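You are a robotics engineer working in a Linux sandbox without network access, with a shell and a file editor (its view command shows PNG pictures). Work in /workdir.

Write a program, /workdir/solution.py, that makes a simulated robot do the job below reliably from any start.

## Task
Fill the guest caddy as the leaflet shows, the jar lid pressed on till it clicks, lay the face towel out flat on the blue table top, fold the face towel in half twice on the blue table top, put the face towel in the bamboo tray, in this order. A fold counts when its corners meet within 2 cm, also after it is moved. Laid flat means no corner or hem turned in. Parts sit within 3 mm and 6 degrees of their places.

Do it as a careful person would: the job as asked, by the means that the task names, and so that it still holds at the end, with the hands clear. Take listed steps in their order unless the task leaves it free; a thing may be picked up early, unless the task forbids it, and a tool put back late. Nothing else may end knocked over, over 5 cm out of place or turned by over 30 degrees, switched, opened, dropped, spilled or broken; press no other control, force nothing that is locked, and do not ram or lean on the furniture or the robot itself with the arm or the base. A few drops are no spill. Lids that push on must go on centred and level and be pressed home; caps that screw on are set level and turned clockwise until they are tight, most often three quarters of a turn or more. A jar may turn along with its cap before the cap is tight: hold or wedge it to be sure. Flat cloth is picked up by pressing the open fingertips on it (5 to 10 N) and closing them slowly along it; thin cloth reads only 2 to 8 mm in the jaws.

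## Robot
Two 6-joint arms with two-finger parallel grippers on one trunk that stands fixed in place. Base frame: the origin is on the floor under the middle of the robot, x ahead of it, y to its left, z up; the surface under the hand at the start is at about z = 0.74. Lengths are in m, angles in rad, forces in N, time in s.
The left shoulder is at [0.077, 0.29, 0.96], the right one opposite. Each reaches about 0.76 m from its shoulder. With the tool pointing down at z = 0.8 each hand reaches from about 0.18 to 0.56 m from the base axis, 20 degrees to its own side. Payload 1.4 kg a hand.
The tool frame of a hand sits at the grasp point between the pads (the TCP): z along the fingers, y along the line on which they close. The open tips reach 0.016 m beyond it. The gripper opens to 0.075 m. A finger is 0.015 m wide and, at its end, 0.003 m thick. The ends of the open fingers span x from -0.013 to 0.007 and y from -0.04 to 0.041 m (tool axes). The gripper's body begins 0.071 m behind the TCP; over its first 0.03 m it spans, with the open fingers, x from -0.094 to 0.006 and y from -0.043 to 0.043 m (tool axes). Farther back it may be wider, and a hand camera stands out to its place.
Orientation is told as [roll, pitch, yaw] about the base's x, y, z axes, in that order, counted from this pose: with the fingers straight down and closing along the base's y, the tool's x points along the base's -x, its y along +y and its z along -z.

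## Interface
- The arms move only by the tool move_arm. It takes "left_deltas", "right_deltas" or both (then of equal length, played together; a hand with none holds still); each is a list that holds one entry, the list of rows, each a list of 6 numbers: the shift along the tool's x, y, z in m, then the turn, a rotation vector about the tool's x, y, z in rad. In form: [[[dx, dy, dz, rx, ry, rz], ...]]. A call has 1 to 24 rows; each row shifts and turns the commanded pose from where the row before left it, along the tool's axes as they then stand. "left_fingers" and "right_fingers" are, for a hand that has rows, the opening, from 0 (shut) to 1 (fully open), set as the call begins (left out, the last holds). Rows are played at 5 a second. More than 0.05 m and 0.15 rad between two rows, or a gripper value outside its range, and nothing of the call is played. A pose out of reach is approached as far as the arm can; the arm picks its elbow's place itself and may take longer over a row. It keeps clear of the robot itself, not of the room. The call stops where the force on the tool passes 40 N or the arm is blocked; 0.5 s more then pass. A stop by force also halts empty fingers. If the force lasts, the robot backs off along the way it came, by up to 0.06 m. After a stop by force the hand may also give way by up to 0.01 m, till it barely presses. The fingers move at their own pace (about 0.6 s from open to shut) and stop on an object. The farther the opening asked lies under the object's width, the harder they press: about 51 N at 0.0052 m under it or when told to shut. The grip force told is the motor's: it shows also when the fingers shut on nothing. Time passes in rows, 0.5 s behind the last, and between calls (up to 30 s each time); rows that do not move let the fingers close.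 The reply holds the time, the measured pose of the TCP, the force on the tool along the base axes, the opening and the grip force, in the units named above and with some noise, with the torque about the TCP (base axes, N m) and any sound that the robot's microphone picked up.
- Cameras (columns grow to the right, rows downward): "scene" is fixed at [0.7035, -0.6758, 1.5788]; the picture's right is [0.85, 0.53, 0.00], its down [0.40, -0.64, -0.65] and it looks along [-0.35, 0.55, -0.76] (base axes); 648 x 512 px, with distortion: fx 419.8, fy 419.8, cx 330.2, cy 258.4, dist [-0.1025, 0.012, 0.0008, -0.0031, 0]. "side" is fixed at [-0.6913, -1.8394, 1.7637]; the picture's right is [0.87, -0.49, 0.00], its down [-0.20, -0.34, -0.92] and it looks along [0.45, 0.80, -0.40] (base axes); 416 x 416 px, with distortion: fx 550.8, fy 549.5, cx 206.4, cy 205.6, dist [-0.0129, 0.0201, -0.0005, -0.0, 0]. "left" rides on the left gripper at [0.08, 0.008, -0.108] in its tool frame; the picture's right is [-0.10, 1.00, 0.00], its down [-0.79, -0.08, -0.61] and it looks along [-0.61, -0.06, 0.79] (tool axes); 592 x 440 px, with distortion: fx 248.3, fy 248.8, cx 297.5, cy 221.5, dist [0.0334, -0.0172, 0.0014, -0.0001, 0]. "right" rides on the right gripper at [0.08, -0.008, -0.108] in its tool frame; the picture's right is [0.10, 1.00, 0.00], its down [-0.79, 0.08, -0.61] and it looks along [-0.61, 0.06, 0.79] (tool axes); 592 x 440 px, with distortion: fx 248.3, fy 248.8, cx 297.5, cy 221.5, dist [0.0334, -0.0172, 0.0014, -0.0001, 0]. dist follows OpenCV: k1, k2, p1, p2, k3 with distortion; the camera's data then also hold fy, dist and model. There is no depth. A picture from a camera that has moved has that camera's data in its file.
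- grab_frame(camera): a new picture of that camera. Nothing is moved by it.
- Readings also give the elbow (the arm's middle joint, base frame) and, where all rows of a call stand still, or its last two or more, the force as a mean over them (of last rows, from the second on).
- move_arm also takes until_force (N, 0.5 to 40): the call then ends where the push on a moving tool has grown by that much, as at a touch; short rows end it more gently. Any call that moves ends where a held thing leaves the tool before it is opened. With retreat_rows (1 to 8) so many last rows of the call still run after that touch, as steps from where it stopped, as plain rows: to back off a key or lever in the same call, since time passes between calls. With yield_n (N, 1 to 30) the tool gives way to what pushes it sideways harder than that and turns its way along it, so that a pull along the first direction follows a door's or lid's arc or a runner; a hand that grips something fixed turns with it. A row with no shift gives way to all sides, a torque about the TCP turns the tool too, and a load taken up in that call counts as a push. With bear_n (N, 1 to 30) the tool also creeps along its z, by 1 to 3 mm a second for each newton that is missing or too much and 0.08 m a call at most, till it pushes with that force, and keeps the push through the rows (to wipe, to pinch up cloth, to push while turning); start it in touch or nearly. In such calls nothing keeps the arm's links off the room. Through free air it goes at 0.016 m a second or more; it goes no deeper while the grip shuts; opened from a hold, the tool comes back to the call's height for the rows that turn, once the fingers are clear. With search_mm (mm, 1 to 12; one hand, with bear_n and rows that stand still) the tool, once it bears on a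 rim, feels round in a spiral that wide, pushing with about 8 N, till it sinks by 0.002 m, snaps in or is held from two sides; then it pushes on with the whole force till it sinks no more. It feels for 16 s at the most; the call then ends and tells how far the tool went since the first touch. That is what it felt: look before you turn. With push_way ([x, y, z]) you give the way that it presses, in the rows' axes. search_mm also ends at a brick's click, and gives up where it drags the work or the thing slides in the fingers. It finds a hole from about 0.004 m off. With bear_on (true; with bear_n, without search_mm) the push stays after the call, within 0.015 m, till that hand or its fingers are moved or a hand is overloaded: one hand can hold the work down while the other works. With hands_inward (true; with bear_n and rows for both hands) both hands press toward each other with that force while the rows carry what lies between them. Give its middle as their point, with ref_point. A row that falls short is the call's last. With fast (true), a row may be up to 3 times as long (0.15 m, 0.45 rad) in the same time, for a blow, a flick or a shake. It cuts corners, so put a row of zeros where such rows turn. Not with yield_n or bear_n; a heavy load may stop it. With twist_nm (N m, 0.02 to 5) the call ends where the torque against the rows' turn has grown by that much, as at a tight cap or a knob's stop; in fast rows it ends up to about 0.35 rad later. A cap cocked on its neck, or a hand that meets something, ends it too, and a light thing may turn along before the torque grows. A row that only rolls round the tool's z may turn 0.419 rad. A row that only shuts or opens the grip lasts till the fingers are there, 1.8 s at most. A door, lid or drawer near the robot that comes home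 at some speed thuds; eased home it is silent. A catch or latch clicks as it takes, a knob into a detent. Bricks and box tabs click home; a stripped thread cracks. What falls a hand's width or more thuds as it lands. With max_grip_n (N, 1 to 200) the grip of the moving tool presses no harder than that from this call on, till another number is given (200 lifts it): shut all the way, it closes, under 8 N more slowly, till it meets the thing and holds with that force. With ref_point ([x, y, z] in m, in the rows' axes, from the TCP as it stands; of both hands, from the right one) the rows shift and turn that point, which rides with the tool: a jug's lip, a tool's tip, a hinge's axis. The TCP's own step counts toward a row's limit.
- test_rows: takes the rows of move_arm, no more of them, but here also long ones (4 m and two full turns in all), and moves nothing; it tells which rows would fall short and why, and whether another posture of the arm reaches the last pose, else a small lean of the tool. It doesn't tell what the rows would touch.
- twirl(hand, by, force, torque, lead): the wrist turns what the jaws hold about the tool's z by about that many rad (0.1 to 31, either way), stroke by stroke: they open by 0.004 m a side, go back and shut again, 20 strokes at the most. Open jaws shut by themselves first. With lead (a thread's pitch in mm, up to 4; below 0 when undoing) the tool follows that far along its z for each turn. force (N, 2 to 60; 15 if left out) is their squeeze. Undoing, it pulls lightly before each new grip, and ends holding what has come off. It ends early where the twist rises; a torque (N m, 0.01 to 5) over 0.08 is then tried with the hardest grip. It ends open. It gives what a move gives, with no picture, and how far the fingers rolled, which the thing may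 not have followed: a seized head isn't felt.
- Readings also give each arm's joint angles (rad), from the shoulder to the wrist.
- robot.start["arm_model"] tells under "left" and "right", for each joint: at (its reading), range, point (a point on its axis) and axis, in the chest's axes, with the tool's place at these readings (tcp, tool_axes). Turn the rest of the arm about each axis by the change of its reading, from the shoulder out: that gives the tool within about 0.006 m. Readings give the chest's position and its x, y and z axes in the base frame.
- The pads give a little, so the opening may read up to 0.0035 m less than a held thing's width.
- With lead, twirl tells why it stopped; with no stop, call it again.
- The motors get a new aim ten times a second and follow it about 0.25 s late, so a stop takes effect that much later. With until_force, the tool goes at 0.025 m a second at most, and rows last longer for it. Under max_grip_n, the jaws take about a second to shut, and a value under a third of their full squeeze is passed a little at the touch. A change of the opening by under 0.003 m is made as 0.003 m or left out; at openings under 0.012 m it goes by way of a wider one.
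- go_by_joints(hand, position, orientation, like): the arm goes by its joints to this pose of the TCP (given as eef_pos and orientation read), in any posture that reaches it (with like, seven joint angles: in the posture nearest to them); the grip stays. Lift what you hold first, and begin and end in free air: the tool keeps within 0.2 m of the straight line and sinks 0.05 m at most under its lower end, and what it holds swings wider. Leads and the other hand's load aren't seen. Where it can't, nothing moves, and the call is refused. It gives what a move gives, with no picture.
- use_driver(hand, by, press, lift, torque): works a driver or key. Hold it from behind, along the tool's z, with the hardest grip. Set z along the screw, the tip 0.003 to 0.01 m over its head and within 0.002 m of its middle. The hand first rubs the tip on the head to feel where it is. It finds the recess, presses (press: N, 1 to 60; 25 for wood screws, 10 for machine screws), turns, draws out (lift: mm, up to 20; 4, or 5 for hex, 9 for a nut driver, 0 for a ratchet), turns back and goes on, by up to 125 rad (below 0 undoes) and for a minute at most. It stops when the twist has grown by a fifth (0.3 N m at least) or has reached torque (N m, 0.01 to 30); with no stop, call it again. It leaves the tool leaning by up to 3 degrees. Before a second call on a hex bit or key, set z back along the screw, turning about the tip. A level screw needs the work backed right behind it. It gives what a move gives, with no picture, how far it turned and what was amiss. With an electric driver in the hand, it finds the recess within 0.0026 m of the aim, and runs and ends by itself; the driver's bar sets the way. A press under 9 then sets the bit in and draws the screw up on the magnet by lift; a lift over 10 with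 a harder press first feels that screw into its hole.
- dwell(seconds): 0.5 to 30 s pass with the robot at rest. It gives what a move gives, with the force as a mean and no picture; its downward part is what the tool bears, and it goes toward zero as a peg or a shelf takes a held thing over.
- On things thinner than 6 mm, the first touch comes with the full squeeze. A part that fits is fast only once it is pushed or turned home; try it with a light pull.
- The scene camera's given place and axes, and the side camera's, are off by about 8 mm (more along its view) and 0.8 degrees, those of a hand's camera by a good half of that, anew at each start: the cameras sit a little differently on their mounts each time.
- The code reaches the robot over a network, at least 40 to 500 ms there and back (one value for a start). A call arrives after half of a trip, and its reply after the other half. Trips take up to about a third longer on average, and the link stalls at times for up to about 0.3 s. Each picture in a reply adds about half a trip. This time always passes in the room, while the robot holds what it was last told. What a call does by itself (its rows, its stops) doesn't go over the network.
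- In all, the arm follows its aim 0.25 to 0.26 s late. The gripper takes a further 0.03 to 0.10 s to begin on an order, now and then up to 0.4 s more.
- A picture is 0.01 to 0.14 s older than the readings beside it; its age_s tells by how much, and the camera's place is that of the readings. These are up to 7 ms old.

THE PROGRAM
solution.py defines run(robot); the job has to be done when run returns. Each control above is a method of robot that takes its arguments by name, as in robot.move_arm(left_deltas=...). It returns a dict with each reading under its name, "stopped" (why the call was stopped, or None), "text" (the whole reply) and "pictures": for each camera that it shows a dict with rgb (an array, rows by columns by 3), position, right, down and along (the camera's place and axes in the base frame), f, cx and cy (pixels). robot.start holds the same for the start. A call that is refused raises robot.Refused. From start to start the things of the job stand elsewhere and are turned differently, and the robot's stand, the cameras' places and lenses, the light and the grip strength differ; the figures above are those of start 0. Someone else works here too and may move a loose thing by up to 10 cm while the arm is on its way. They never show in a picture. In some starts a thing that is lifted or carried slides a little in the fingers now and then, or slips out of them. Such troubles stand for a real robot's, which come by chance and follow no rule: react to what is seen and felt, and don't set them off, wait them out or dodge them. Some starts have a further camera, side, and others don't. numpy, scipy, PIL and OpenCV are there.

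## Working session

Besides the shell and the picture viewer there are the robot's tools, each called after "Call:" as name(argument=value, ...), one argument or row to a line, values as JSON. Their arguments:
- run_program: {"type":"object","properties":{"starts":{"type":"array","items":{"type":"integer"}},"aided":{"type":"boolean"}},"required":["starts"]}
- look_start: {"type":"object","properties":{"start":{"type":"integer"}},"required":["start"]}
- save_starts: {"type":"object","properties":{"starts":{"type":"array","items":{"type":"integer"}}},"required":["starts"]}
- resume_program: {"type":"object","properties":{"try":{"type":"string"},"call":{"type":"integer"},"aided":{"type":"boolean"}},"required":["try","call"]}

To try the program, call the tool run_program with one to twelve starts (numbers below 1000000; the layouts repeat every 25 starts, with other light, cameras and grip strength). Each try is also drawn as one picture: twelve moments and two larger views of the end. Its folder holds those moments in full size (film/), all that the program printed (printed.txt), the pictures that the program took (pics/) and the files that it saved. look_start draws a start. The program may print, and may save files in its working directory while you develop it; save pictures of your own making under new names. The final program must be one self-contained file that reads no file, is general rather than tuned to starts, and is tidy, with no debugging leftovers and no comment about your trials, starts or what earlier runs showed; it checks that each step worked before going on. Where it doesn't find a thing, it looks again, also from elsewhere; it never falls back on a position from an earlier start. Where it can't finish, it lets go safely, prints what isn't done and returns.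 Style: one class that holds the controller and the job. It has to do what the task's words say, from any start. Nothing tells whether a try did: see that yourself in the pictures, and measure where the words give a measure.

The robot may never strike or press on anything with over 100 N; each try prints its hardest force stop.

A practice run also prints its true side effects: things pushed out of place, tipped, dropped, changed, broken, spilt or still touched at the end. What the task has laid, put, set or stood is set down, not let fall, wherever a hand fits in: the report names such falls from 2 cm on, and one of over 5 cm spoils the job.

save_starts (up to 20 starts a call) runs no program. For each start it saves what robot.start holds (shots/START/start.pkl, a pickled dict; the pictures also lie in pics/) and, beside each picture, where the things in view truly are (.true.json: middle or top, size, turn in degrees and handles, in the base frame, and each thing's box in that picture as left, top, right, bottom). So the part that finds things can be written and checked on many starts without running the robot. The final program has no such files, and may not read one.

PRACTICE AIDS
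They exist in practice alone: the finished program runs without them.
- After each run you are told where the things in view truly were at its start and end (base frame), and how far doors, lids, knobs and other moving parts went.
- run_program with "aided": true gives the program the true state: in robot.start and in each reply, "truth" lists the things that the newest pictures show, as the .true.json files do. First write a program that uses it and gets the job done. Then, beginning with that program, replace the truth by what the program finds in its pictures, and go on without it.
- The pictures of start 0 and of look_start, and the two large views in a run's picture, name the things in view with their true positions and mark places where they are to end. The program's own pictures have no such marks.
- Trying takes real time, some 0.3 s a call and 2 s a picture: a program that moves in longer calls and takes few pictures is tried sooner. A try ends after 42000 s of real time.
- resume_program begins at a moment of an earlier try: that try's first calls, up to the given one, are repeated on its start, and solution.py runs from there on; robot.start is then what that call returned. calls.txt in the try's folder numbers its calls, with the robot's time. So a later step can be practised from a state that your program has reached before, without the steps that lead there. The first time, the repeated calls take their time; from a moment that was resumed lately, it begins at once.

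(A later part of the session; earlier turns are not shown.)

```bash
cd /workdir; cat src/00_head.py src/10_geom.py src/20_shapes.py
```

```text
"""Fills the guest caddy, then lays the face towel flat, folds it twice and puts it in the tray.

All poses are in the base frame.  The arms' readings and the cameras' mounts are a few degrees
off, so one Kalman filter learns their errors from the outlines of the caddy and the tray; each
grasp and each insertion is then aimed from a picture taken just before it.
"""
from contextlib import suppress
from functools import partial
from itertools import permutations, product
from types import SimpleNamespace as Record

import cv2
import numpy as np
from scipy.ndimage import gaussian_filter, gaussian_filter1d, map_coordinates, maximum_filter1d
from scipy.spatial.distance import cdist
from scipy.spatial.transform import Rotation

TABLE = 0.74
UP = np.array([0.0, 0.0, 1.0])
OPENING = 0.075
HANDS = ("left", "right")
SIDE = {"left": 1.0, "right": -1.0}
OTHER = {"left": "right", "right": "left"}


class Trouble(Exception):
    """A step that cannot be done as things stand."""


# ---------------------------------------------------------------------------- geometry

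DOWN = np.diag([-1.0, 1.0, -1.0])


def rot(vector):
    return cv2.Rodrigues(np.array(vector, float))[0]


def rotvec(matrix):
    return Rotation.from_matrix(matrix).as_rotvec()


def yawed(angle):
    return rot([0.0, 0.0, angle])


def tool_axes(yaw=0.0, pitch=0.0, roll=0.0):
    """Axes of a hand that faces the way of yaw; its fingers point ahead by pitch, left by roll."""
    return yawed(yaw) @ rot([roll, 0.0, 0.0]) @ rot([0.0, -pitch, 0.0]) @ DOWN


def heading(vector):
    return float(np.arctan2(vector[1], vector[0]))


def yaw_of(axes):
    """The way that a hand faces, or that a standing or lying thing points."""
    return heading(axes[:, 1]) - np.pi / 2


def tilt_of(axes):
    return float(np.arccos(np.clip(axes[2, 2], -1.0, 1.0)))


def tilted(yaw, tilt):
    """Axes of a thing whose top leans the way of yaw."""
    return yawed(yaw) @ rot([0.0, tilt, 0.0])


def wrap(angle, period=2 * np.pi):
    return (angle + period / 2) % period - period / 2


def norm(vector):
    return np.linalg.norm(vector, axis=-1)


def unit(vector):
    return vector / np.maximum(norm(vector), 1e-12)[..., None]


def skew(v):
    return np.array([[0.0, -v[2], v[1]], [v[2], 0.0, -v[0]], [-v[1], v[0], 0.0]])


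def at(xy, z):
    return np.array([xy[0], xy[1], z], float)


def turned_left(xy):
    return np.stack([-xy[..., 1], xy[..., 0]], -1)


def ring(half_x, half_y, corner, z, count=32):
    """Points round a rectangle with rounded corners; a circle where all three sizes agree."""
    angles = (np.arange(count) + 0.5) * 2 * np.pi / count
    way = np.column_stack([np.cos(angles), np.sin(angles)])
    xy = np.sign(way) * [half_x - corner, half_y - corner] + corner * way
    return np.column_stack([xy, np.full(count, z)])


def circle(radius, z):
    return ring(radius, radius, radius, z)


def resampled(points, step, closed=True):
    """Evenly spread points along a polyline, and its direction at each."""
    ends = np.roll(points, -1, 0) if closed else points[1:]
    starts = points[:len(ends)]
    lengths = norm(ends - starts)
    run = np.concatenate([[0.0], np.cumsum(lengths)])
    where = np.arange(step / 2, run[-1], step)
    i = np.searchsorted(run, where, side="right") - 1
    ways = unit(ends - starts)[i]
    return starts[i] + ways * (where - run[i])[:, None], ways


def chain(model, chest):
    """The arm's six joints as lines in the base frame."""
    used = [i for i, axis in enumerate(model["axis"]) if any(axis)]
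    return Record(
        used=used, zero=np.array(model["at"])[used], limits=np.array(model["range"])[used],
        points=np.array(model["point"])[used] + chest, axes=unit(np.array(model["axis"])[used]),
        tcp=np.array(model["tcp"]) + chest, tool=rot(rotvec(np.array(model["tool_axes"]).T)))


def forward(arm, q):
    """TCP, tool axes, joint points and joint axes at the angles q."""
    turn, shift = np.eye(3), np.zeros(3)
    points, axes = np.empty((6, 3)), np.empty((6, 3))
    for i in range(6):
        points[i], axes[i] = turn @ arm.points[i] + shift, turn @ arm.axes[i]
        turn = turn @ rot(arm.axes[i] * (q[i] - arm.zero[i]))
        shift = points[i] - turn @ arm.points[i]
    return turn @ arm.tcp + shift, turn @ arm.tool, points, axes


def jacobian(tcp, points, axes):
    """Turn and shift of the TCP (six rows) for each joint (six columns)."""
    return np.vstack([axes.T, np.cross(axes, tcp - points).T])


def inverse(arm, p, axes, q, margin=0.0):
    """Joint angles for a pose, starting from q, and by how much they miss it."""
    weight = np.array([0.3, 0.3, 0.3, 1.0, 1.0, 1.0])
    low, high = arm.limits[:, 0] + margin, arm.limits[:, 1] - margin
    miss = np.inf
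    for _ in range(40):
        tcp, tool, points, lines = forward(arm, q)
        error = weight * np.concatenate([cv2.Rodrigues(axes @ tool.T)[0].ravel(), p - tcp])
        before, miss = miss, norm(error)
        if miss < 5e-5 or abs(before - miss) < 1e-3 * miss:
            break
        slope = weight[:, None] * jacobian(tcp, points, lines)
        step = np.linalg.solve(slope.T @ slope + 1e-4 * np.eye(6), slope.T @ error)
        q = np.clip(q + step * min(1.0, 0.5 / np.abs(step).max()), low, high)
    return q, miss


def reach(arm, p, axes, margin=0.0):
    """Like inverse, from the arm's usual posture turned towards the pose."""
    swing = heading(p - arm.points[0]) - heading(arm.tcp - arm.points[0])
    q = arm.zero.copy()
    q[0] += swing * arm.axes[0, 2]
    q[5] = wrap(q[5] + (heading(axes[:, 1]) - heading(arm.tool[:, 1]) - swing) * arm.axes[5, 2])
    return inverse(arm, p, axes, q, margin)


# ---------------------------------------------------------------------------- the things

# Colours as log(red / green) and log(blue / green), counted from the table's, with their spread.
COLOURS = {
    "table": (0.0, 0.0, 0.075, 0.075), "white": (0.125, -0.16, 0.09, 0.11),
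    "wood": (0.3, -0.53, 0.17, 0.24), "towel": (0.32, -1.15, 0.25, 0.33),
    "pink": (0.45, -0.04, 0.19, 0.16), "purple": (0.35, 0.32, 0.21, 0.28),
    "teal": (-0.65, -0.07, 0.42, 0.18), "dark teal": (-1.05, -0.04, 0.35, 0.25),
    "green": (-0.28, -0.54, 0.22, 0.27),
}


def shape(colours, bodies, size, lines=(), period=None):
    """A thing as convex bodies (their corners), with edges that are bright on their left side.

    size is half its length along x and y, and its height; period is the least turn that
    leaves it looking the same, or None for a round thing.
    """
    edges = [resampled(line, 0.004) for line in lines] or [(np.empty((0, 3)), np.empty((0, 3)))]
    return Record(colours=colours, bodies=[np.vstack(body) for body in bodies], period=period,
                  size=np.array(size), sunk=-1.0, edges=np.vstack([e[0] for e in edges]),
                  ways=np.vstack([e[1] for e in edges]))


# Where each part belongs: along the caddy's y, and the height of its foot over the table.
SEATS = {"dish": (-0.0315, 0.008), "soap": (-0.0315, 0.024), "jar": (0.0335, 0.008),
         "lid": (0.0335, 0.0545), "bottle": (-0.0945, 0.008), "mug": (0.0935, 0.008)}
RECESSES = {"dish": (0.0367, 0.0267, 0.0005), "jar": (0.0226,) * 3, "bottle": (0.0167,) * 3,
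            "mug": (0.0247,) * 3}
SHAPES = {
    "caddy": shape(["wood"], [[ring(0.048, 0.13, 0.0, z, 4) for z in (0.0, 0.022)]],
                   (0.048, 0.13, 0.022), period=2 * np.pi,
                   lines=[ring(0.048, 0.13, 0.0, 0.022, 4)]
                   + [ring(*size, 0.0205)[::-1] + [0, SEATS[part][0], 0]
                      for part, size in RECESSES.items()]),
    "tray": shape(["wood"], [[ring(0.105, 0.105, 0.011, z) for z in (0.0, 0.022)]],
                  (0.105, 0.105, 0.022), period=np.pi / 2,
                  lines=[ring(0.105, 0.105, 0.011, 0.022), ring(0.1, 0.1, 0.007, 0.022)[::-1]]),
    "dish": shape(["white"], [[ring(0.0359, 0.0259, 0.003, z, 16) for z in (0.001, 0.0253)]],
                  (0.036, 0.026, 0.026), period=np.pi),
    "soap": shape(["pink"], [[ring(0.0279 - d, 0.0184 - d, 0.0065 - d, z, 16) for d, z in
                              ((0.003, 0.0), (0.0, 0.004), (0.0, 0.018), (0.003, 0.022))]],
                  (0.028, 0.0185, 0.022), period=np.pi),
    "jar": shape(["white"], [[circle(0.0218, 0.001), circle(0.0218, 0.043)],
                             [circle(0.0194, 0.043), circle(0.0194, 0.0535)]],
                 (0.022, 0.022, 0.054)),
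    "lid": shape(["purple"], [[circle(0.0227, 0.0), circle(0.0227, 0.013), circle(0.0212, 0.0145)]],
                 (0.023, 0.023, 0.015)),
    "bottle": shape(["green", "white"],
                    [[circle(0.0152, 0.0), circle(0.0158, 0.02), circle(0.0158, 0.066),
                      circle(0.01, 0.072)], [circle(0.0098, 0.07), circle(0.0098, 0.0885)]],
                    (0.016, 0.016, 0.089)),
    "mug": shape(["teal", "dark teal"], [[circle(0.0239, 0.0), circle(0.0268, 0.085)]],
                 (0.027, 0.027, 0.085)),
}


def hold(name, height, depth, grips, bed=("caddy",), force=25.0):
    """How a part is held: the height of the fingers' lowest corner over its foot, how deep it
    goes into its seat, and what the fingers may come near to there.  Each grip is a width, a turn
    of the hand from the part's x, and how far the fingers are beside the part's middle."""
    grips = [Record(width=width, turn=turn, aside=aside, opening=min(width + 0.024, OPENING),
                    rights=False) for width, turn, aside in grips]
    righting = [Record(width=grips[0].width, turn=turn, aside=0.0, opening=grips[0].width + 0.017,
                       rights=True) for turn in (np.pi, 0.0)]
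    return Record(height=height, depth=depth, bed=bed, force=force, grips=grips, righting=righting,
                  rise=SHAPES[name].size[2] - height + 0.03)


HOLDS = {"dish": hold("dish", 0.017, 0.014, [(0.052, 0.0, 0.0)] + [
             (0.004, turn, side * aside) for turn, aside in ((0.0, 0.024), (np.pi / 2, 0.034))
             for side in (1, -1)], force=35.0),
         "soap": hold("soap", 0.011, 0.01, [(0.037, 0.0, 0.0), (0.056, np.pi / 2, 0.0)],
                      ("caddy", "dish")),
         "jar": hold("jar", 0.028, 0.014, [(0.044, 0.0, 0.0)]),
         "lid": hold("lid", 0.004, 0.008, [(0.046, 0.0, 0.0)], ("jar",), 45.0),
         "bottle": hold("bottle", 0.042, 0.014, [(0.032, 0.0, 0.0)]),
         "mug": hold("mug", 0.064, 0.014, [(0.053, 0.0, 0.0)])}
# What still shows of a part that has sunk into its seat.
SHAPES.update({"sunken " + name: Record(**{**vars(SHAPES[name]), "sunk": part.depth, "bodies": [
    np.maximum(body, [-1.0, -1.0, part.depth]) for body in SHAPES[name].bodies]})
    for name, part in HOLDS.items() if name != "lid"})
TOPPLES = ("jar", "bottle", "mug")
# How these may lie after a fall, on the table, on the caddy or in a recess: level and tilt.
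FALLEN = [(TABLE, np.pi / 2), (TABLE + 0.022, np.pi / 2), (TABLE + 0.012, 1.1), (TABLE + 0.012, 0.55)]
ROOMY = 0.004   # a gap beside the hand that its errors seldom use up
# Where a part is tried in turn, beside where its seat seems to be, in the hand's x and y.
NUDGES = 0.0015 * np.array([(0, 0), (0, 0), (1, 0), (-1, 0), (0, 1), (0, -1)])

# The open finger on the side of +y as its camera sees it: up the back, over the tip, down the pad.
FINGER_LINE = np.array([
    [0.006, 0.0523, -0.0289], [0.006, 0.0478, -0.0189], [0.006, 0.0444, -0.0089],
    [0.006, 0.0428, 0.0011], [0.007, 0.0401, 0.0111], [0.0072, 0.0375, 0.0111],
    [-0.007, 0.0375, 0.0111], [-0.0146, 0.0375, 0.0031], [-0.0275, 0.0376, -0.0149]])


def posed(name, pose, z, tilt=0.0):
    """A thing that rests on the level z, with its middle over the pose's x and y."""
    (radius, _, length), axes = SHAPES[name].size, tilted(pose[2], tilt)
    foot = at(pose, z + (radius - 0.0007) * np.sin(tilt)) - at(axes[:, 2], 0.0) * length / 2
    return Record(p=foot, axes=axes)


def lies(thing):
    return tilt_of(thing.axes) > 0.25


def on_table(x, y):
    return 0.12 < x < 0.85 and -0.8 < y < 0.7
```

```bash
cd /workdir; cat src/60_find.py src/65_parts.py
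```

```text
    # ------------------------------------------------------------------------ finding things

    def survey(self, hands, shift=0.0):
        """Pictures from the hands' lookouts, or from beside them."""
        views = []
        for lookouts in zip(*(LOOKOUTS[hand] for hand in hands)):
            self.travel({hand: self.lifted(hand, (at([x + 0.4 * shift, y - SIDE[hand] * shift], 0.99),
                                                  tool_axes(yaw + 4 * shift, pitch)), 0.0)
                         for hand, (x, y, yaw, pitch) in zip(hands, lookouts)},
                        None if self.held else OPENING)
            views += [self.look(hand) for hand in hands]
        for view in views:
            self.place_camera(view)
        return views

    def see_room(self, views):
        """Finds the table's front edge and the leaflet."""
        table, _ = plan_map(views, [colour_mask(view, ["table"]) for view in views], TABLE)
        white, _ = plan_map(views, [colour_mask(view, ["white"]) for view in views], TABLE)
        beyond, _ = plan_map(views, [view.light < -0.45 for view in views], TABLE)
        ahead = PLAN[..., 0] - self.things["caddy"].p[0]
        front = straight_edge(beyond * (ahead < -0.1), table)
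        leaflet = straight_edge(table * (ahead > 0.0), white)
        if front is not None:
            self.table_front = front[:, 0].max()
        if leaflet is not None:
            self.leaflet = leaflet_solid(leaflet, table)

    def level(self, name, xy, tilt=0.0):
        """The height of what a part at this place rests on."""
        seat, caddy = self.seat(name), solid_of("caddy", self.things["caddy"])
        if (not tilt and norm(xy[:2] - seat.p[:2]) < 0.007
                and set(HOLDS[name].bed) <= {"caddy", *self.seated}):
            return seat.p[2]
        return TABLE + 2 * caddy.half[2] * (gaps(at(xy, TABLE + 0.01)[None], [caddy])[0] < 0)

    def appearance(self, view, name, z):
        """The shape that a part shows as it stands at a level, and the mask of what hides it."""
        if z != self.seat(name).p[2]:
            return name, self.covered(view, name)
        return "sunken " * (name != "lid") + name, self.covered(view, name, *HOLDS[name].bed)

    def see_part(self, views, name, near=None):
        """Finds a part, anywhere or near a place; tells if it did.  After a mishap it may lie on
        its side."""
        def allowed(x, y):
            point = np.array([[x, y, TABLE + 0.01]])
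            return (self.near_edge() < x < self.things["caddy"].p[0] + 0.2 and -0.3 < y < 0.68
                    and gaps(point, self.solids(*SHAPES)).min() > 0.0
                    and (near is None or norm(point[0, :2] - near[:2]) < 0.16))

        def seeds(view, z, tilt):
            if z == seat.p[2]:
                return [(*seat.p[:2], yaw_of(seat.axes))]
            return [seed for seed in blob_seeds(view, name, self.covered(view, name), allowed, z, tilt)
                    if z == TABLE or self.level(name, np.array(seed)) > TABLE]

        def best_near(view, poses, z, tilt):
            looks, hidden = self.appearance(view, name, z)
            return locate(view, looks, poses, hidden, z, tilt)

        best, seat = Record(score=0.55), self.seat(name)
        stances = [(z, 0.0) for z in (TABLE, TABLE + SHAPES["caddy"].size[2], seat.p[2])]
        for z, tilt in stances + FALLEN * (self.had_mishap and name in TOPPLES):
            found = []
            for view in views:
                thing = best_near(view, seeds(view, z, tilt), z, tilt)
                if (thing and thing.score > 0.4 and all(norm(thing.p - other.p) > 0.01 for other in found)
                        and (0.0 < tilt < 1.5 or self.level(name, thing.seed, tilt) == z)):
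                    found.append(thing)
            for thing in found:
                again = [best_near(view, [thing.seed], z, tilt) for view in views]
                scores = [a.score if norm(a.p - thing.p) < 0.02 else 0.0 for a in again if a]
                thing.score = np.mean(sorted(scores)[-2:]) - 0.03 * bool(tilt)
                if thing.score > best.score:
                    best = self.things[name] = thing
        return best.score > 0.55

    def fit_part(self, view, name, least=0.4):
        """Sharpens a part's place by its outline in a near view; tells if it fits."""
        thing = self.things[name]
        if lies(thing):
            return self.fit_fallen(view, name, least)
        turn = 0.1 if SHAPES[name].period else 1e-4
        spread = np.diag([0.004, 0.004, turn, 0.004, 0.004, 0.0007]) ** 2
        looks, hidden = self.appearance(view, name, thing.p[2])
        fit = fit_closely(view, looks, thing.p, thing.axes, spread, hidden)
        if fit.share > least:
            self.things[name] = Record(p=at(fit.p, thing.p[2]), axes=yawed(fit.twist[2]) @ thing.axes)
        return fit.share > least

    def fit_fallen(self, view, name, least):
        """Like fit_part; it also finds how far the part leans, and which end is its top."""
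        thing, length = self.things[name], SHAPES[name].size[2]
        flat = thing.p[2] < TABLE + SHAPES[name].size[0] and tilt_of(thing.axes) > 1.5
        tilt, height = (0.02, 0.001) if flat else (0.15, 0.004)
        spread = np.diag([tilt, tilt, 0.15, 0.005, 0.005, height]) ** 2
        starts = [(thing.p, thing.axes), (thing.p + length * thing.axes[:, 2], thing.axes * [-1, 1, -1])]
        fit = max((fit_closely(view, name, *start, spread, self.covered(view, name))
                   for start in starts[:1 + (tilt_of(thing.axes) > 1.3)]), key=lambda fit: fit.count)
        if fit.share > least:
            axes = tilted(heading(fit.axes[:, 2]), tilt_of(fit.axes))
            self.things[name] = Record(p=fit.p, axes=axes)
        return fit.share > least

    def leans(self, view, name):
        """Whether a part in its seat rides on an edge."""
        thing = self.things[name]
        looks, hidden = self.appearance(view, name, thing.p[2])
        spread = np.diag([0.1] * 3 + [0.004] * 3) ** 2
        return norm(fit_closely(view, looks, thing.p, thing.axes, spread, hidden).twist[:2]) > 0.11

    def find(self, names, hands=("left",)):
        """Looks for things from ever new places till all are found, and for other lost parts."""
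        for shift in (0.0, 0.05, -0.05):
            views = self.survey(hands, shift)
            yellow, _ = plan_map(views, [colour_mask(view, ["towel"]) for view in views], CLOTH)
            self.cloth = PLAN[::10, ::10][yellow[::10, ::10] > 0.35]
            if "caddy" in self.things:
                if self.leaflet is None or self.table_front is None:
                    self.see_room(views)
                for name in SEATS:
                    if name not in self.things:
                        self.see_part(views, name)
            if all(name in self.things for name in names):
                return
        raise Trouble("cannot find the " + ", ".join(n for n in names if n not in self.things))

    # ------------------------------------------------------------------------ planning holds

    def seat(self, name):
        """The pose in which a part belongs."""
        caddy, (along, height) = self.things["caddy"], SEATS[name]
        return Record(p=caddy.p + caddy.axes @ [0.0, along, height], axes=caddy.axes)

    def obstacles(self, name, thing, but=()):
        """What the hand has to keep off as it holds a part at a place, cloth included."""
        near = self.cloth[norm(self.cloth - thing.p[:2]) < 0.06]
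        bed = HOLDS[name].bed if thing.p[2] > TABLE and not lies(thing) else ()
        return self.solids(name, *but, *bed) + [
            solid(at(xy, TABLE), np.eye(3), (0.006, 0.006, 0.025), 0.006) for xy in near]

    def hold_pose(self, name, thing, grip, yaw, pitch):
        axes, height = tool_axes(yaw, pitch), HOLDS[name].height
        if grip.rights:
            return thing.p + (height + 0.008) * thing.axes[:, 2] - 0.01 * axes[:, 2], axes
        height += 0.01 * max(0.0, np.sin(pitch)) + 0.003 * (name == "soap" and thing.p[2] > TABLE)
        return thing.p + height * UP + grip.aside * axes[:, 1] - axes @ PAD, axes

    def sightline(self, pose, point, solids):
        """The gap beside the left camera's line of sight to a point."""
        line = np.linspace(pose[0] + pose[1] @ self.cameras["left"][0], point, 15)
        return min(gaps(line, solids).min(), gaps(line, [STAND]).min() - 0.015)

    def best_hold(self, name, thing, grip, pitch, taking=False, but=()):
        """How much room the left hand has at best round a part, and its yaw for that."""
        facing, rise = self.bearing("left", thing.p), HOLDS[name].rise
        yaws = facing + np.arange(-2.0, 2.01, 0.2)
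        if SHAPES[name].period:
            yaws = yaw_of(thing.axes) + grip.turn + np.array([0.0, np.pi])
        if lies(thing):
            yaws = yaw_of(thing.axes) + np.array([grip.turn])
        best, solids = (-1.0, 0.0), self.obstacles(name, thing, but)
        opening = grip.opening if taking else grip.width + 0.01
        for yaw in sorted(wrap(yaws - facing) + facing, key=lambda y: abs(y - facing / 2)):
            bias = 0.001 * abs(yaw - facing / 2)
            pose = self.hold_pose(name, thing, grip, yaw, pitch)
            room = min(0.01, gaps(HAND_BODY @ pose[1].T + pose[0], [TOP])[0] - 0.003)
            if taking:
                top = thing.p + SHAPES[name].size[2] * thing.axes[:, 2]
                room = min(room, self.sightline(raised(pose, rise), top, solids))
            if room > max(0.0, best[0] + bias):
                best = max(best, (min(room, self.room("left", pose, opening, rise, solids)) - bias, yaw))
        return best

    def plan_hold(self, name, goal, least=0.001, but=()):
        """The grip, and the hand's yaw and pitch at the part and at the goal; None where they
        leave less than the least room.  A lying part is turned up about the jaws' line."""
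        plans, thing = [], self.things[name]
        swing = lies(thing) * (tilt_of(thing.axes) - tilt_of(goal.axes))
        for i, grip in enumerate(HOLDS[name].righting if lies(thing) else HOLDS[name].grips):
            for pitch in PITCHES:
                put_pitch = pitch + swing * np.cos(grip.turn)
                take, yaw = self.best_hold(name, thing, grip, pitch, True, but)
                put, put_yaw = self.best_hold(name, goal, grip, put_pitch) if take > least else (0, 0)
                if put > least:
                    pose = self.hold_pose(name, goal, grip, put_yaw, put_pitch)
                    stretch = max(0.0, 1.1 - reach(self.true_arm("left"), *pose)[0][2])
                    value = min(take, put) + 0.2 * (take + put) - 0.01 * stretch \
                        - 0.006 * max(abs(pitch), abs(put_pitch)) - 0.004 * bool(i)
                    plans.append(Record(grip=grip, yaw=yaw, pitch=pitch, put_yaw=put_yaw,
                                        put_pitch=put_pitch, value=value))
            if any(plan.value > 0.006 for plan in plans):
                break
        return max(plans, key=lambda plan: plan.value, default=None)

    def free_places(self, name):
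        """Places on the table where a part may wait, the freest first."""
        caddy, solids = self.things["caddy"], self.solids(*[name] * lies(self.things[name]))

        def freedom(xy):
            return min(0.09, gaps(at(xy, TABLE + 0.01)[None], solids).min(),
                       *norm(self.cloth - xy)) - 0.1 * norm(xy - self.things[name].p[:2])

        places = np.array(list(product(np.arange(max(self.near_edge() + 0.07, 0.28), 0.52, 0.03),
                                       caddy.p[1] + np.arange(-0.3, 0.2, 0.03))))
        return [Record(p=at(xy, TABLE), axes=caddy.axes)
                for xy in sorted(places, key=freedom, reverse=True)[:12]]

    # ------------------------------------------------------------------------ handling parts

    def approach(self, name, goal):
        """Brings the open hand over a part, till a picture from there shows it where it should be.
        Gives the plan for its hold."""
        for _ in range(4):
            if name not in self.things:
                self.find([name])
            plan, before = self.plan_hold(name, goal), self.things[name]
            if plan is None:
                raise Trouble(f"no room to take the {name}")
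            pose = self.hold_pose(name, before, plan.grip, plan.yaw, plan.pitch)
            self.travel({"left": raised(pose, HOLDS[name].rise)}, plan.grip.opening)
            view = self.look("left")
            if not self.fit_part(view, name, 0.6):
                if not self.see_part([view], name, before.p):
                    del self.things[name]
                    continue
                self.fit_part(view, name)
            thing = self.things[name]
            if lies(thing) != lies(before):
                break
            turn = wrap(yaw_of(thing.axes) - yaw_of(before.axes), np.pi)
            turn *= bool(SHAPES[name].period or lies(thing))
            if norm(thing.p - before.p) < 0.008 and abs(turn) < 0.2:
                plan.yaw += turn
                return plan
        raise Trouble(f"the {name} is not as it seemed")

    def pick(self, name, goal):
        """Takes a part up in a hold that also suits its goal."""
        hand, hold, plan = "left", HOLDS[name], self.approach(name, goal)
        pose = self.hold_pose(name, self.things[name], plan.grip, plan.yaw, plan.pitch)
        stop = self.go(hand, raised(pose, hold.rise - 0.005), raised(pose, 0.001), step=0.015)
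        self.settle(hand, pose, 0.002)
        aimed_at, view = self.things[name], self.look(hand)
        seen = self.fit_part(view, name) or self.see_part([view], name, aimed_at.p)
        if stop or not seen or norm(self.things[name].p - aimed_at.p) > 0.012:
            raise Trouble(stop or f"the {name} is not between the fingers")
        (p, axes), thing = self.pose(hand), self.things[name]
        self.grip({hand: 0.0}, max_grip_n=hold.force)
        squared = yawed(wrap(yaw_of(axes) - plan.grip.turn - yaw_of(thing.axes), np.pi)) @ thing.axes
        middle = (thing.p + hold.height * thing.axes[:, 2] - p) @ axes * [1, 0, 1]
        self.held[name] = Record(
            hand=hand, plan=plan, axes=axes.T @ squared,
            p=middle - [0.0, plan.grip.aside, 0.0] - hold.height * squared[:, 2] @ axes)
        lift = 0.016 + hold.depth * (lies(thing) or thing.p[2] == self.seat(name).p[2])
        stop = self.has(name) and self.go(hand, raised(pose, lift), step=0.008)
        if stop or not self.has(name):
            raise Trouble(stop or f"missed the {name}")

    def has(self, name):
        """Whether the jaws stand as wide as the part that they are meant to hold."""
        width = self.held[name].plan.grip.width
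        return abs(self.reading["left_opening"] - width + 0.001) < min(0.005, 0.55 * width)

    def see_held(self, view, name):
        """Finds where the part sits in the fingers, in which it may have slid or swung."""
        held, turn = self.held[name], np.kron(np.eye(2), view.tool)
        p, axes = view.tcp + view.tool @ held.p, view.tool @ held.axes
        hidden, rocks = self.covered(view, *SEATS), 0.01 + abs(held.plan.grip.aside)
        firm, slid = (
            fit_closely(view, name, p, axes, turn @ np.diag(spread) ** 2 @ turn.T, hidden, shifts)
            for spread, shifts in (([rocks, 0.015, 0.02, 0.002, 0.0007, 0.003], (0.0, 0.004, -0.004)),
                                   ([rocks, 0.1, 0.02, 0.006, 0.0007, 0.006], (0.0, 0.007, -0.007, 0.014))))
        clearly = slid.share > firm.share + 0.08 + 6 * norm(slid.p - firm.p)
        fit = slid if clearly and slid.count > firm.count else firm
        if fit.share < 0.4 or not self.has(name):
            raise Trouble(f"the {name} is not where it was in the fingers")
        held.p, held.axes = (fit.p - view.tcp) @ view.tool, view.tool.T @ fit.axes

    def carry_pose(self, name, goal):
        """The pose of the hand that has the held part at the goal."""
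        held = self.held[name]
        axes = goal.axes @ held.axes.T
        turn = wrap(held.plan.put_yaw - yaw_of(axes))
        if SHAPES[name].period:
            turn = np.pi * round(turn / np.pi)
        axes = yawed(turn) @ axes
        return goal.p - axes @ held.p, axes

    def release(self, name):
        """Opens the left hand's fingers a little and lifts them clear."""
        opening = np.clip(self.reading["left_opening"] + 0.011, 0.018, OPENING)
        self.grip({"left": opening})
        if self.reading["left_opening"] < opening - 0.005:
            raise Trouble(f"the fingers have no room to let go of the {name}")
        del self.held[name]
        pose, rise = self.pose("left"), HOLDS[name].rise
        self.go("left", raised(pose, rise - 0.02), self.lifted("left", pose, pose[0][2] + rise), step=0.015)

    def set_down(self, name, place):
        """Stands the held part on the table."""
        self.travel({"left": raised(self.carry_pose(name, place), 0.02)})
        with suppress(Trouble):
            self.see_held(self.look("left"), name)
        if self.go("left", self.carry_pose(name, place), step=0.006, press=4.0, rest=1):
            raise Trouble(f"could not set the {name} down")
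        self.go("left", self.pose("left"))
        self.things[name] = place
        self.release(name)

    def set_aside(self, name, least, lying=False):
        """Stands or lays a part at a free place, if there is that much room; tells if it did.
        It is laid across the arm's reach, as which the hand can stand it up best."""
        for place, way in product(self.free_places(name)[::2], (1.75, -1.75)[:1 + lying]):
            if lying:
                place = posed(name, (*place.p[:2], self.bearing("left", place.p) + way), TABLE, np.pi / 2)
            if self.plan_hold(name, place, least):
                self.pick(name, place)
                self.set_down(name, place)
                return True
        return False

    def make_room(self, name, least):
        """Sets aside a part that keeps the hand from this one, or else this one itself; tells
        if it did."""
        loose = [other for other in SEATS if other in self.things and other not in self.seated]
        loose.sort(key=lambda other: norm(self.things[other].p - self.things[name].p))
        goal = self.free_places(name)[0] if lies(self.things[name]) else self.seat(name)
        hindering = [other for other in loose[1:4] if self.plan_hold(name, goal, least, [other])]
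        for other in hindering + loose[:3]:
            if self.shifted.count(other) < 2 and self.set_aside(other, least):
                self.shifted.append(other)
                return True
        return False

    def stand_up(self, name):
        """Has a good look at a part that seems to have fallen over, and stands it up again; or
        else makes that easier."""
        self.travel({"left": self.vantage("left", self.things[name].p + circle(0.08, 0.0))}, OPENING)
        view = self.look("left")
        if not (self.see_part([view], name, self.things[name].p) and self.fit_part(view, name)):
            del self.things[name]
        elif lies(self.things[name]) and not (
                self.set_aside(name, 0.002) or self.set_aside(name, 0.001, lying=True)
                or self.make_room(name, 0.001)):
            raise Trouble(f"no room to stand the {name} up")

    def insert(self, name):
        """Lines the held part up just over its seat and lowers it; anew where it does not go home."""
        hand, depth = "left", HOLDS[name].depth
        for nudge in NUDGES:
            for _ in range(3):
                goal = raised(self.carry_pose(name, self.seat(name)), depth + 0.016)
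                self.travel({hand: goal})
                view = self.look(hand)
                self.see_held(view, name)
                if "caddy" not in view.landmarks:
                    self.travel({hand: self.vantage(hand, self.things["caddy"].p + circle(0.13, 0.0))})
                    self.look(hand)
                elif norm(self.carry_pose(name, self.seat(name))[0] - goal[0]) < depth + 0.024:
                    break
            else:
                raise Trouble("the caddy does not stay in sight")
            for over in (0.009, 0.004):
                p, axes = self.carry_pose(name, self.seat(name))
                pose = p + at(axes[:2, :2] @ nudge, 0.0), axes
                self.go(hand, raised(pose, depth + over), step=0.005, rest=1)
                if over > 0.005:
                    self.see_held(self.look(hand), name)
            self.settle(hand, raised(pose, depth + over), 0.001, 5)
            if self.goes_home(name, pose):
                return self.release(name)
            self.go(hand, raised(pose, depth + 0.012), step=0.008)
        raise Trouble(f"the {name} does not go into its seat")

    def goes_home(self, name, pose):
        """Lowers the part; the lid has to click and the others to sink in.  The soap has no walls
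        to guide it, so it is lined up just clear of the dish's floor."""
        hand, self.heard = "left", []
        if name == "soap":
            pose = raised(pose, 0.003)
            self.go(hand, pose, step=0.004, rest=1)
            self.settle(hand, pose, 0.001, 8)
            return norm((self.pose(hand)[0] - pose[0]) * [1, 1, 0.5]) < 0.0014
        self.go(hand, pose, step=0.005, press=3.0, rest=1)
        sunk = self.pose(hand)[0][2] < pose[0][2] + (0.004 if name == "lid" else 0.0028)
        for force in (12.0, 18.0, 24.0, 30.0):
            if name == "lid" and sunk and "snap" not in "".join(self.heard):
                self.go(hand, self.pose(hand), press=force, rest=1)
        self.go(hand, self.pose(hand))
        clicked = "snap" in "".join(self.heard)
        if name == "lid" and sunk and not clicked:
            raise Trouble("the lid does not click")
        return sunk or clicked

    def check_seated(self, name):
        """Looks at the part that was just let go; from farther off too, where it does not show."""
        for again in (False, True):
            self.things[name] = self.seat(name)
            if again:
                self.travel({"left": self.vantage("left", self.seat(name).p + circle(0.06, 0.0))})
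            view = self.look("left")
            self.things[name] = self.seat(name)
            if self.fit_part(view, name):
                break
        else:
            del self.things[name]
            raise Trouble(f"the {name} is not in its seat")
        thing, seat = self.things[name], self.seat(name)
        askew = norm(thing.p - seat.p) > (0.0025 if name == "soap" else 0.006)
        if SHAPES[name].period:
            askew |= abs(wrap(yaw_of(thing.axes) - yaw_of(seat.axes), np.pi)) > 0.08 or self.leans(view, name)
        if askew:
            raise Trouble(f"the {name} is not right in its seat")
        self.seated.append(name)

    def free_hand(self):
        """After a mishap: sets down what the left hand still has, and lifts the hand clear."""
        for name in list(self.held):
            self.grip({"left": 0.0}, max_grip_n=HOLDS[name].force)
            plan = self.held[name].plan
            for place in self.free_places(name) * self.has(name):
                room, plan.put_yaw = self.best_hold(name, place, plan.grip, plan.put_pitch)
                if room > 0.003:
                    self.go("left", raised(self.pose("left"), HOLDS[name].depth + 0.006), step=0.008)
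                    return self.set_down(name, place)
            del self.things[name]
            self.release(name)
        if self.pose("left")[0][2] < 0.85:
            self.go("left", self.lifted("left", self.pose("left"), 0.86), step=0.015)

    def seat_part(self, name):
        self.shifted = []
        for attempt in range(12):
            try:
                self.free_hand()
                if name not in self.things:
                    self.find([name])
                least = ROOMY if attempt < 2 else 0.001
                if lies(self.things[name]):
                    self.stand_up(name)
                elif self.plan_hold(name, self.seat(name), least) or not self.make_room(name, least):
                    self.pick(name, self.seat(name))
                    self.insert(name)
                    return self.check_seated(name)
            except Trouble as trouble:
                self.had_mishap = True
                print("Caddy:", trouble)
        raise Trouble(f"the {name} is not in its seat")
```

```bash
cd /workdir; cat src/90_job.py src/35_cloth.py; cat dev/xw.py dev/x22.py dev/x20.py
```

```text
    # ------------------------------------------------------------------------ the job

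    def look_around(self):
        with suppress(Trouble):
            self.find([*LANDMARK, *SEATS], HANDS)
        if any(name not in self.things for name in LANDMARK):
            raise Trouble("cannot find the caddy and the tray")
        self.park("right")

    def do_job(self):
        steps = [("find the things", self.look_around)]
        steps += [(f"put the {name} in its place", partial(self.seat_part, name)) for name in SEATS]
        steps += [("fold the towel and put it in the tray", self.do_towel)]
        try:
            while steps:
                steps[0][1]()
                del steps[0]
        except (Trouble, self.robot.Refused) as trouble:
            print(f"Giving up: {trouble}.  Not done:", "; ".join(words for words, _ in steps))
        else:
            print("The job is done.")
        with suppress(Trouble, self.robot.Refused):
            if self.held:
                self.free_hand()
            self.park(*HANDS)


def run(robot):
    GuestCaddyJob(robot).do_job()


# ---------------------------------------------------------------------------- cloth

TOWEL = 0.295           # length of a hem
CLOTH = TABLE + 0.004   # level of a single layer
LAYER = 0.006           # how much each layer adds where the cloth lies loosely
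PINCH = 0.042           # opening of the fingers as they come down on cloth
INSET = 0.017           # how far inside a corner they come down
BITE = 0.017            # how much cloth the inner finger draws in as they shut across an edge
DRAG = 0.06             # how far the towel is dragged as it is laid, which unrolls its far hem
SQUEEZED = {1: 0.0018, 2: 0.0031, 4: 0.0065}   # least opening of jaws that hold so many layers
# Turns of a hand from the way that leads into a corner, each with its cost.  The fingers shut
# square to a hem, since on the slant the weave gives; best across the hem that is lifted.
TWISTS = {-0.8: 0.0, 2.35: 0.1, 0.8: 1.2, -2.35: 1.3}
# After no, one and two folds: the towel's sides, by how much they may be too short and too long,
# and how far its outline may stray from them.
FOLDED = [((TOWEL, TOWEL), 0.012, 0.03, 0.012), ((TOWEL, 0.147), 0.015, 0.02, 0.016),
          ((0.15, 0.15), 0.02, 0.025, 0.02)]
PLAN = np.moveaxis(np.mgrid[0.08:0.9:0.001, -0.7:0.5:0.001], 0, -1)


def plan_map(views, images, z):
    """The views' images laid on the level z and blended, and where any view shows that level."""
    coarse = np.dstack([PLAN[2::5, 2::5], np.full_like(PLAN[2::5, 2::5, 0], z)])
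    total, weight = np.zeros((2,) + PLAN.shape[:2], np.float32)
    for view, image in zip(views, images):
        pixels, far = (cv2.resize(values.astype(np.float32), PLAN.shape[1::-1])
                       for values in (project(view, coarse), norm(coarse - view.place)))
        shown = 1 - cv2.dilate(view.own, np.ones((7, 7), np.uint8)).astype(np.float32)
        shown[:2] = shown[-2:] = shown[:, :2] = shown[:, -2:] = 0.0
        trust = sample(shown, pixels) / far ** 8
        total += trust * sample(image.astype(np.float32), pixels)
        weight += trust
    return total / np.maximum(weight, 1e-6), weight > 0


def straight_edge(before, after):
    """The ends of the longest straight line at which one map gives way to the other along x."""
    change = cv2.blur(np.roll(before, 5, 0) * np.roll(after, -5, 0), (3, 5))[:, ::4]
    points = PLAN[:, ::4][(change > 0.4) & (change == maximum_filter1d(change, 15, 0))]
    best = points[:0]
    for yaw in np.arange(-0.6, 0.6, 0.01):
        across = points @ yawed(yaw)[:2, 0]
        counts, limits = np.histogram(across, np.arange(-0.3, 1.2, 0.004))
        mine = points[np.abs(across - limits[np.argmax(counts[1:] + counts[:-1]) + 1]) < 0.005]
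        best = max(best, mine, key=len)
    if len(best) < 25:
        return None
    middle, way = line_through(best[np.argsort(best[:, 1])])
    return middle + np.percentile((best - middle) @ way, [2, 98])[:, None] * way


def cloth_outline(views, z=CLOTH):
    """The towel's outline on the table, anticlockwise and a point a millimetre, or None.

    It holds what all views agree on, which leaves out cloth that only stands in the line of
    sight.  seen tells for each point whether the views show what lies beyond it.
    """
    share, known = np.ones(PLAN.shape[:2], np.float32), np.zeros(PLAN.shape[:2], bool)
    for view in views:
        near = cv2.dilate(colour_mask(view, ["towel"]), np.ones((5, 5), np.uint8)) > 0.5
        yellow, shown = plan_map([view], [np.clip(-view.blue / 0.9, 0, 1) * near], z)
        share, known = np.where(shown, np.minimum(share, yellow), share), known | shown
    mask = cv2.GaussianBlur(share * known, (0, 0), 1.0) > 0.5
    mask = cv2.morphologyEx(mask.astype(np.uint8), cv2.MORPH_OPEN, np.ones((3, 3), np.uint8))
    contours = cv2.findContours(mask, cv2.RETR_EXTERNAL, cv2.CHAIN_APPROX_NONE)[0]
    contour = max(contours, key=cv2.contourArea, default=None)
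    if contour is None or cv2.contourArea(contour) < 1500:
        return None
    points = PLAN[0, 0] + 0.001 * gaussian_filter1d(contour[:, 0, ::-1].astype(float), 1.5, axis=0,
                                                    mode="wrap")
    area = cv2.contourArea(points.astype(np.float32), oriented=True)
    points = resampled(points if area > 0 else points[::-1], 0.001)[0]
    known = cv2.erode(known.astype(np.uint8), np.ones((9, 9), np.uint8))
    i, j = np.round((points - PLAN[0, 0]) / 0.001).astype(int).T
    return Record(points=points, seen=known[i, j] > 0, area=abs(area), middle=points.mean(0))


def line_through(points):
    """A point on the line that fits the points best, and its way from the first to the last."""
    middle = points.mean(0)
    way = np.linalg.svd(points - middle, full_matrices=False)[2][0]
    return middle, way * np.sign(way @ (points[-1] - points[0]))


def crossing(line, other):
    (p, way), (q, other_way) = line, other
    normal = turned_left(other_way)
    return p + way * ((q - p) @ normal) / (way @ normal)


def bends(cloth, arm=18):
    """How far the outline turns to the left at each point, judged over arm millimetres."""
    ahead = np.roll(cloth.points, -arm, 0) - cloth.points
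    behind = cloth.points - np.roll(cloth.points, arm, 0)
    return np.arctan2((turned_left(behind) * ahead).sum(1), (behind * ahead).sum(1))


def cloth_corners(cloth):
    """The outline's sharp corners in their order, each with the way that leads into the cloth
    and a doubt that it is a true corner which lies flat and alone."""
    turn, wide, corners = bends(cloth), bends(cloth, 45), []
    for i in np.flatnonzero((turn > 0.7) & (turn == maximum_filter1d(turn, 31, mode="wrap"))):
        around = np.arange(i - 30, i + 31) % len(turn)
        if cloth.seen[around[18:-18]].all():
            points = cloth.points[around]
            inward = unit(unit(points[0] - points[30]) + unit(points[-1] - points[30]))
            doubt = 2 * max(0.0, 1.2 - turn[i], turn[i] - 2.0) + 2 * max(0.0, 1.3 - wide[i])
            corners.append(Record(index=i, xy=points[30], inward=inward, doubt=doubt, turn=turn[i]))
    return corners


def hems(cloth):
    """Pairs of corners that may be the ends of a hem, in the outline's order, the likeliest first."""
    corners, turn, found = cloth_corners(cloth), bends(cloth), []
    for a, b in permutations(corners, 2):
        between = np.arange(a.index, a.index + (b.index - a.index) % len(turn)) % len(turn)
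        inner, short = turn[between[20:-20]], TOWEL - 0.001 * len(between)
        if abs(short) < 0.07:
            doubt = (a.doubt + b.doubt + abs(short) / 0.025
                     + 2 * max(0.0, inner.max() - 0.6) + 3 * max(0.0, -inner.min() - 0.3))
            found.append(Record(ends=(a, b), doubt=doubt))
    return sorted(found, key=lambda hem: hem.doubt)


def near_corner(view, corner):
    """A sharp corner of a single layer, as a near view shows it."""
    cloth = cloth_outline([view])
    if cloth is not None:
        misfit, xy = min(((norm(c.xy - corner.xy) + 0.015 * (c.doubt + norm(c.inward - corner.inward)),
                           tuple(c.xy)) for c in cloth_corners(cloth)), default=(np.inf, None))
        if misfit < 0.055:
            return np.array(xy)
        if norm(cloth.points - corner.xy).min() < 0.012:
            return corner.xy
    raise Trouble("the towel is not where it was seen")


def square_corner(view, corner, z=CLOTH):
    """Where the outermost edges of all layers would meet at a corner, as a near view shows it."""
    cloth, xy = cloth_outline([view], z), corner.xy
    sides = unit(corner.inward + np.outer([1.0, -1.0], turned_left(corner.inward)))
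    for window in (0.08, 0.06, 0.05):
        local = np.empty((0, 2)) if cloth is None else (cloth.points[cloth.seen] - xy) @ sides.T
        local = local[(np.abs(local) < window).all(1)]
        if len(local) < 50:
            raise Trouble("the towel is not where it was seen")
        xy = xy + np.percentile(local, 8, axis=0) @ sides
    return xy


def quadrangle(cloth):
    """The four straight sides that fit the outline: their corners in order, and for each corner
    how far the cloth stays away from it; misfit is how far the outline strays from the sides."""
    points = cloth.points
    corners = cv2.boxPoints(cv2.minAreaRect((points * 1000).astype(np.float32))) / 1000.0
    corners = corners[np.argsort([heading(corner - cloth.middle) for corner in corners])]
    for _ in range(3):
        ways = np.roll(corners, -1, 0) - corners
        along = ((points[:, None] - corners) * ways).sum(-1) / norm(ways) ** 2
        off = np.abs(((points[:, None] - corners) * turned_left(unit(ways))).sum(-1))
        sides = []
        for i in range(4):
            mine = (off.argmin(1) == i) & (np.abs(along[:, i] - 0.5) < 0.42) & cloth.seen
            if mine.sum() < 30:
                return None
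            sides.append(line_through(points[mine]))
        corners = np.array([crossing(sides[i - 1], sides[i]) for i in range(4)])
    corners = np.roll(corners, -np.argmin(corners @ [1.0, -1.0]), 0)
    return Record(corners=corners, sides=norm(np.roll(corners, -1, 0) - corners),
                  missing=norm(points[:, None] - corners).min(0),
                  misfit=off.min(1)[cloth.seen].max())


def corners_of(points):
    """The corners of a rectangle, each with the way that halves its angle."""
    inward = unit(unit(np.roll(points, 1, 0) - points) + unit(np.roll(points, -1, 0) - points))
    return [Record(xy=xy, inward=way, turn=np.pi / 2) for xy, way in zip(points, inward)]


def neat_corners(cloth, folds, slack=0.0):
    """The corners, from near left by way of near right, of a towel that lies flat or is neatly
    folded so many times; else None."""
    shape, (sides, short, long, stray) = quadrangle(cloth), FOLDED[folds]
    if (shape is None or cloth.seen.mean() < 0.9 or shape.misfit > stray + slack
            or shape.missing.max() > 1.2 * stray + slack):
        return None
    extra = shape.sides - np.tile(sides, 2)
    return shape.corners if -short - slack < extra.min() and extra.max() < long + slack else None


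def swung(first, last, shares):
    """The two ends of a hem on their way from one place to another, at shares of that way."""
    (a, b), (c, d), shares = np.array(first)[:, :2], np.array(last)[:, :2], np.array(shares)
    angles = heading(b - a) + shares * wrap(heading(d - c) - heading(b - a))
    lengths = norm(b - a) + shares * (norm(d - c) - norm(b - a))
    half = (lengths / 2 * np.array([np.cos(angles), np.sin(angles)])).T
    middles = (a + b + np.outer(shares, c + d - a - b)) / 2
    return middles - half, middles + half

import os, re, functools, zlib
def im(v): return (np.asarray(v) * 1000).round().astype(int).tolist()
def jaws(J): return mm([J.reading[h + '_opening'] for h in HANDS])
def tw(J):
    J.robot.grab_frame(camera='scene'); t = J.robot.thing('face towel')
    return None if t is None else np.array(t['own_corners'])
def rel(J, tag):
    c = tw(J)
    if c is None: return log(tag, 'no truth')
    d = norm(c[:, None, :2] - c[:, :2])
    log(tag, im(c), 'open', J.robot.thing('face towel')['lies_open'], 'near', im(np.sort(d, 1)[:, 1]), 'wide', im(d.max()), jaws(J), [im(J.tip(h)) for h in HANDS if J.tip(h)[2] < .795])
    return c
STEP = ['', 0]
def stage(name, tag):
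    f = getattr(GuestCaddyJob, name)
    def g(J, *a, **k):
        STEP[:] = tag, 0
        if tag == 'lay': log('LAY', {h: (im(o.take.tip[:2]), o.take.attitude[:2].round(2).tolist(), o.put.attitude[:2].round(2).tolist()) for h, o in a[0].items()})
        else: log('STEP', tag, a[2:] if tag == 'tug' else '')
        try: return f(J, *a, **k)
        except Trouble as e: log('TROUBLE', tag, e); raise
        finally: rel(J, tag + '.end')
    setattr(GuestCaddyJob, name, g)
for n, t in dict(lay='lay', tug='tug', fold_once='f1', fold_again='f2', put_in_tray='tray', put_cloth_down='down').items(): stage(n, t)
def after(name, tags):
    f = getattr(GuestCaddyJob, name)
    def g(J, *a, **k):
        r = f(J, *a, **k); STEP[1] += 1
        if STEP[0] in tags and inspect.stack()[1].function != 'let_slip': rel(J, '%s.%s%d' % (STEP[0], name[0], STEP[1]))
        return r
    setattr(GuestCaddyJob, name, g)
after('pinch', ('lay', 'f1', 'tug')); after('scoop', ('f2', 'tray')); after('carry', ('f2', 'tray'))
def _seen(J, cl, *a):
    q = quadrangle(cl); rel(J, 'look')
    return f"neat {[n for n in range(3) if neat_corners(cl, n) is not None]} seen {cl.seen.mean():.2f} area {cl.area:.4f} " + (f"{im(q.corners)} sides {im(q.sides)} missing {im(q.missing)} misfit {im(q.misfit)}" if q else '') + f" hems {[round(float(h.doubt), 1) for h in hems(cl)[:3]]}"
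spy('see_towel', _seen)
def _logged(f):
    def g(v, c, *a, **k):
        r = f(v, c, *a, **k); log('near', v.hand, im(r), im(r - c.xy)); return r
    return g
near_corner = _logged(near_corner); square_corner = _logged(square_corner)
spy('ridge', lambda J, r, h, d: None)
_ridge = GuestCaddyJob.ridge
def ridge(J, h, d): log('RIDGE', h, im(d), jaws(J)); return _ridge(J, h, d)
GuestCaddyJob.ridge = ridge
LIMIT = [14]
_see = GuestCaddyJob.see_towel
def see_towel(J, *a):
    LIMIT[0] -= 1
    if LIMIT[0] < 0: raise SystemError('limit')
    return _see(J, *a)
GuestCaddyJob.see_towel = see_towel
def start_number(robot):
    m = re.search(r'start(\d+)', os.getcwd()); log('cwd', os.getcwd())
    return int(m.group(1)) if m else zlib.crc32(repr(robot.start['left_joint angles']).encode() + repr(robot.start['right_eef_pos']).encode())
def vary(name, **k):
    log('VARIANT', name, k); setattr(GuestCaddyJob, name, functools.partialmethod(getattr(GuestCaddyJob, name), **k))
def towel_job(robot):
    J = GuestCaddyJob(robot)
    J.find(['caddy', 'tray'], HANDS)
    for n in SEATS:
        t = true_of(J, n)
        if t: J.things[n] = Record(p=t[0], axes=yawed(t[1]))
    return J
DROPS = {101: ('jar', .8), 104: ('jar', -.8), 106: ('bottle', .6), 108: ('bottle', -.6), 109: ('mug', .6), 111: ('mug', -.6)}
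DROP = []
_insert = GuestCaddyJob.insert
def insert(J, name):
    if DROP and DROP[0][0] == name:
        tilt = DROP.pop()[1]; held = J.held[name]
        for place, way in product(J.free_places(name), (0.5, -0.5, 0.0, 1.0, -1.0)):
            yaw = J.bearing('left', place.p) + way
            goal = Record(p=at(place.p, TABLE + SHAPES[name].size[0] * abs(np.sin(tilt)) + .002), axes=tilted(yaw, tilt))
            held.plan.put_yaw = yaw
            if J.room('left', J.carry_pose(name, goal), .06, .05, J.solids(name)) > .004:
                log('DROP', name, mm(goal.p), yaw, tilt)
                J.travel({'left': raised(J.carry_pose(name, goal), 0.02)}); J.go('left', J.carry_pose(name, goal), step=.008)
                J.grip({'left': .075}); J.release(name); del J.things[name]
                raise Trouble('dropped')
        log('NO DROP')
    return _insert(J, name)
GuestCaddyJob.insert = insert
spy('set_aside', lambda J, r, n, *a, **k: f'{n} {a} {k} {r}')
spy('fit_fallen', lambda J, r, v, n, *a: f'{n} mid {mm(J.things[n].p + J.things[n].axes[:, 2] * SHAPES[n].size[2] / 2)} tilt {np.degrees(tilt_of(J.things[n].axes)):.0f} dir {np.degrees(heading(J.things[n].axes[:, 2])):.0f} true ' + str([(mm(t['centre']), t['tilt'], t['yaw']) for t in [J.robot.thing(TRUE_NAME[n])] if t]))
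def main(robot):
    n = start_number(robot); i = [100, 101, 102, 104, 106, 107, 108, 109, 111, 117, 121, 122].index(n)
    vary('fold_once', opening=(.033, .039)[i % 2], aside=(0.0, .015, .03)[i % 3])
    if n in DROPS: DROP.append(DROPS[n])
    J = GuestCaddyJob(robot); LIMIT[0] = 12
    J.look_around()
    for name in SEATS:
        try: J.seat_part(name)
        except Trouble as e: log('FAILED', name, e)
    try: J.do_towel()
    finally: rel(J, 'END'); log('PARTS', [n + in_seat(J, n)[1:] for n in SEATS])
    J.park(*HANDS)
run = tapped(main)
def main(robot):
    J = GuestCaddyJob(robot)
    J.do_job(); rel(J, 'END'); log('PARTS', [n + in_seat(J, n)[1:] for n in SEATS])
run = tapped(main)
```

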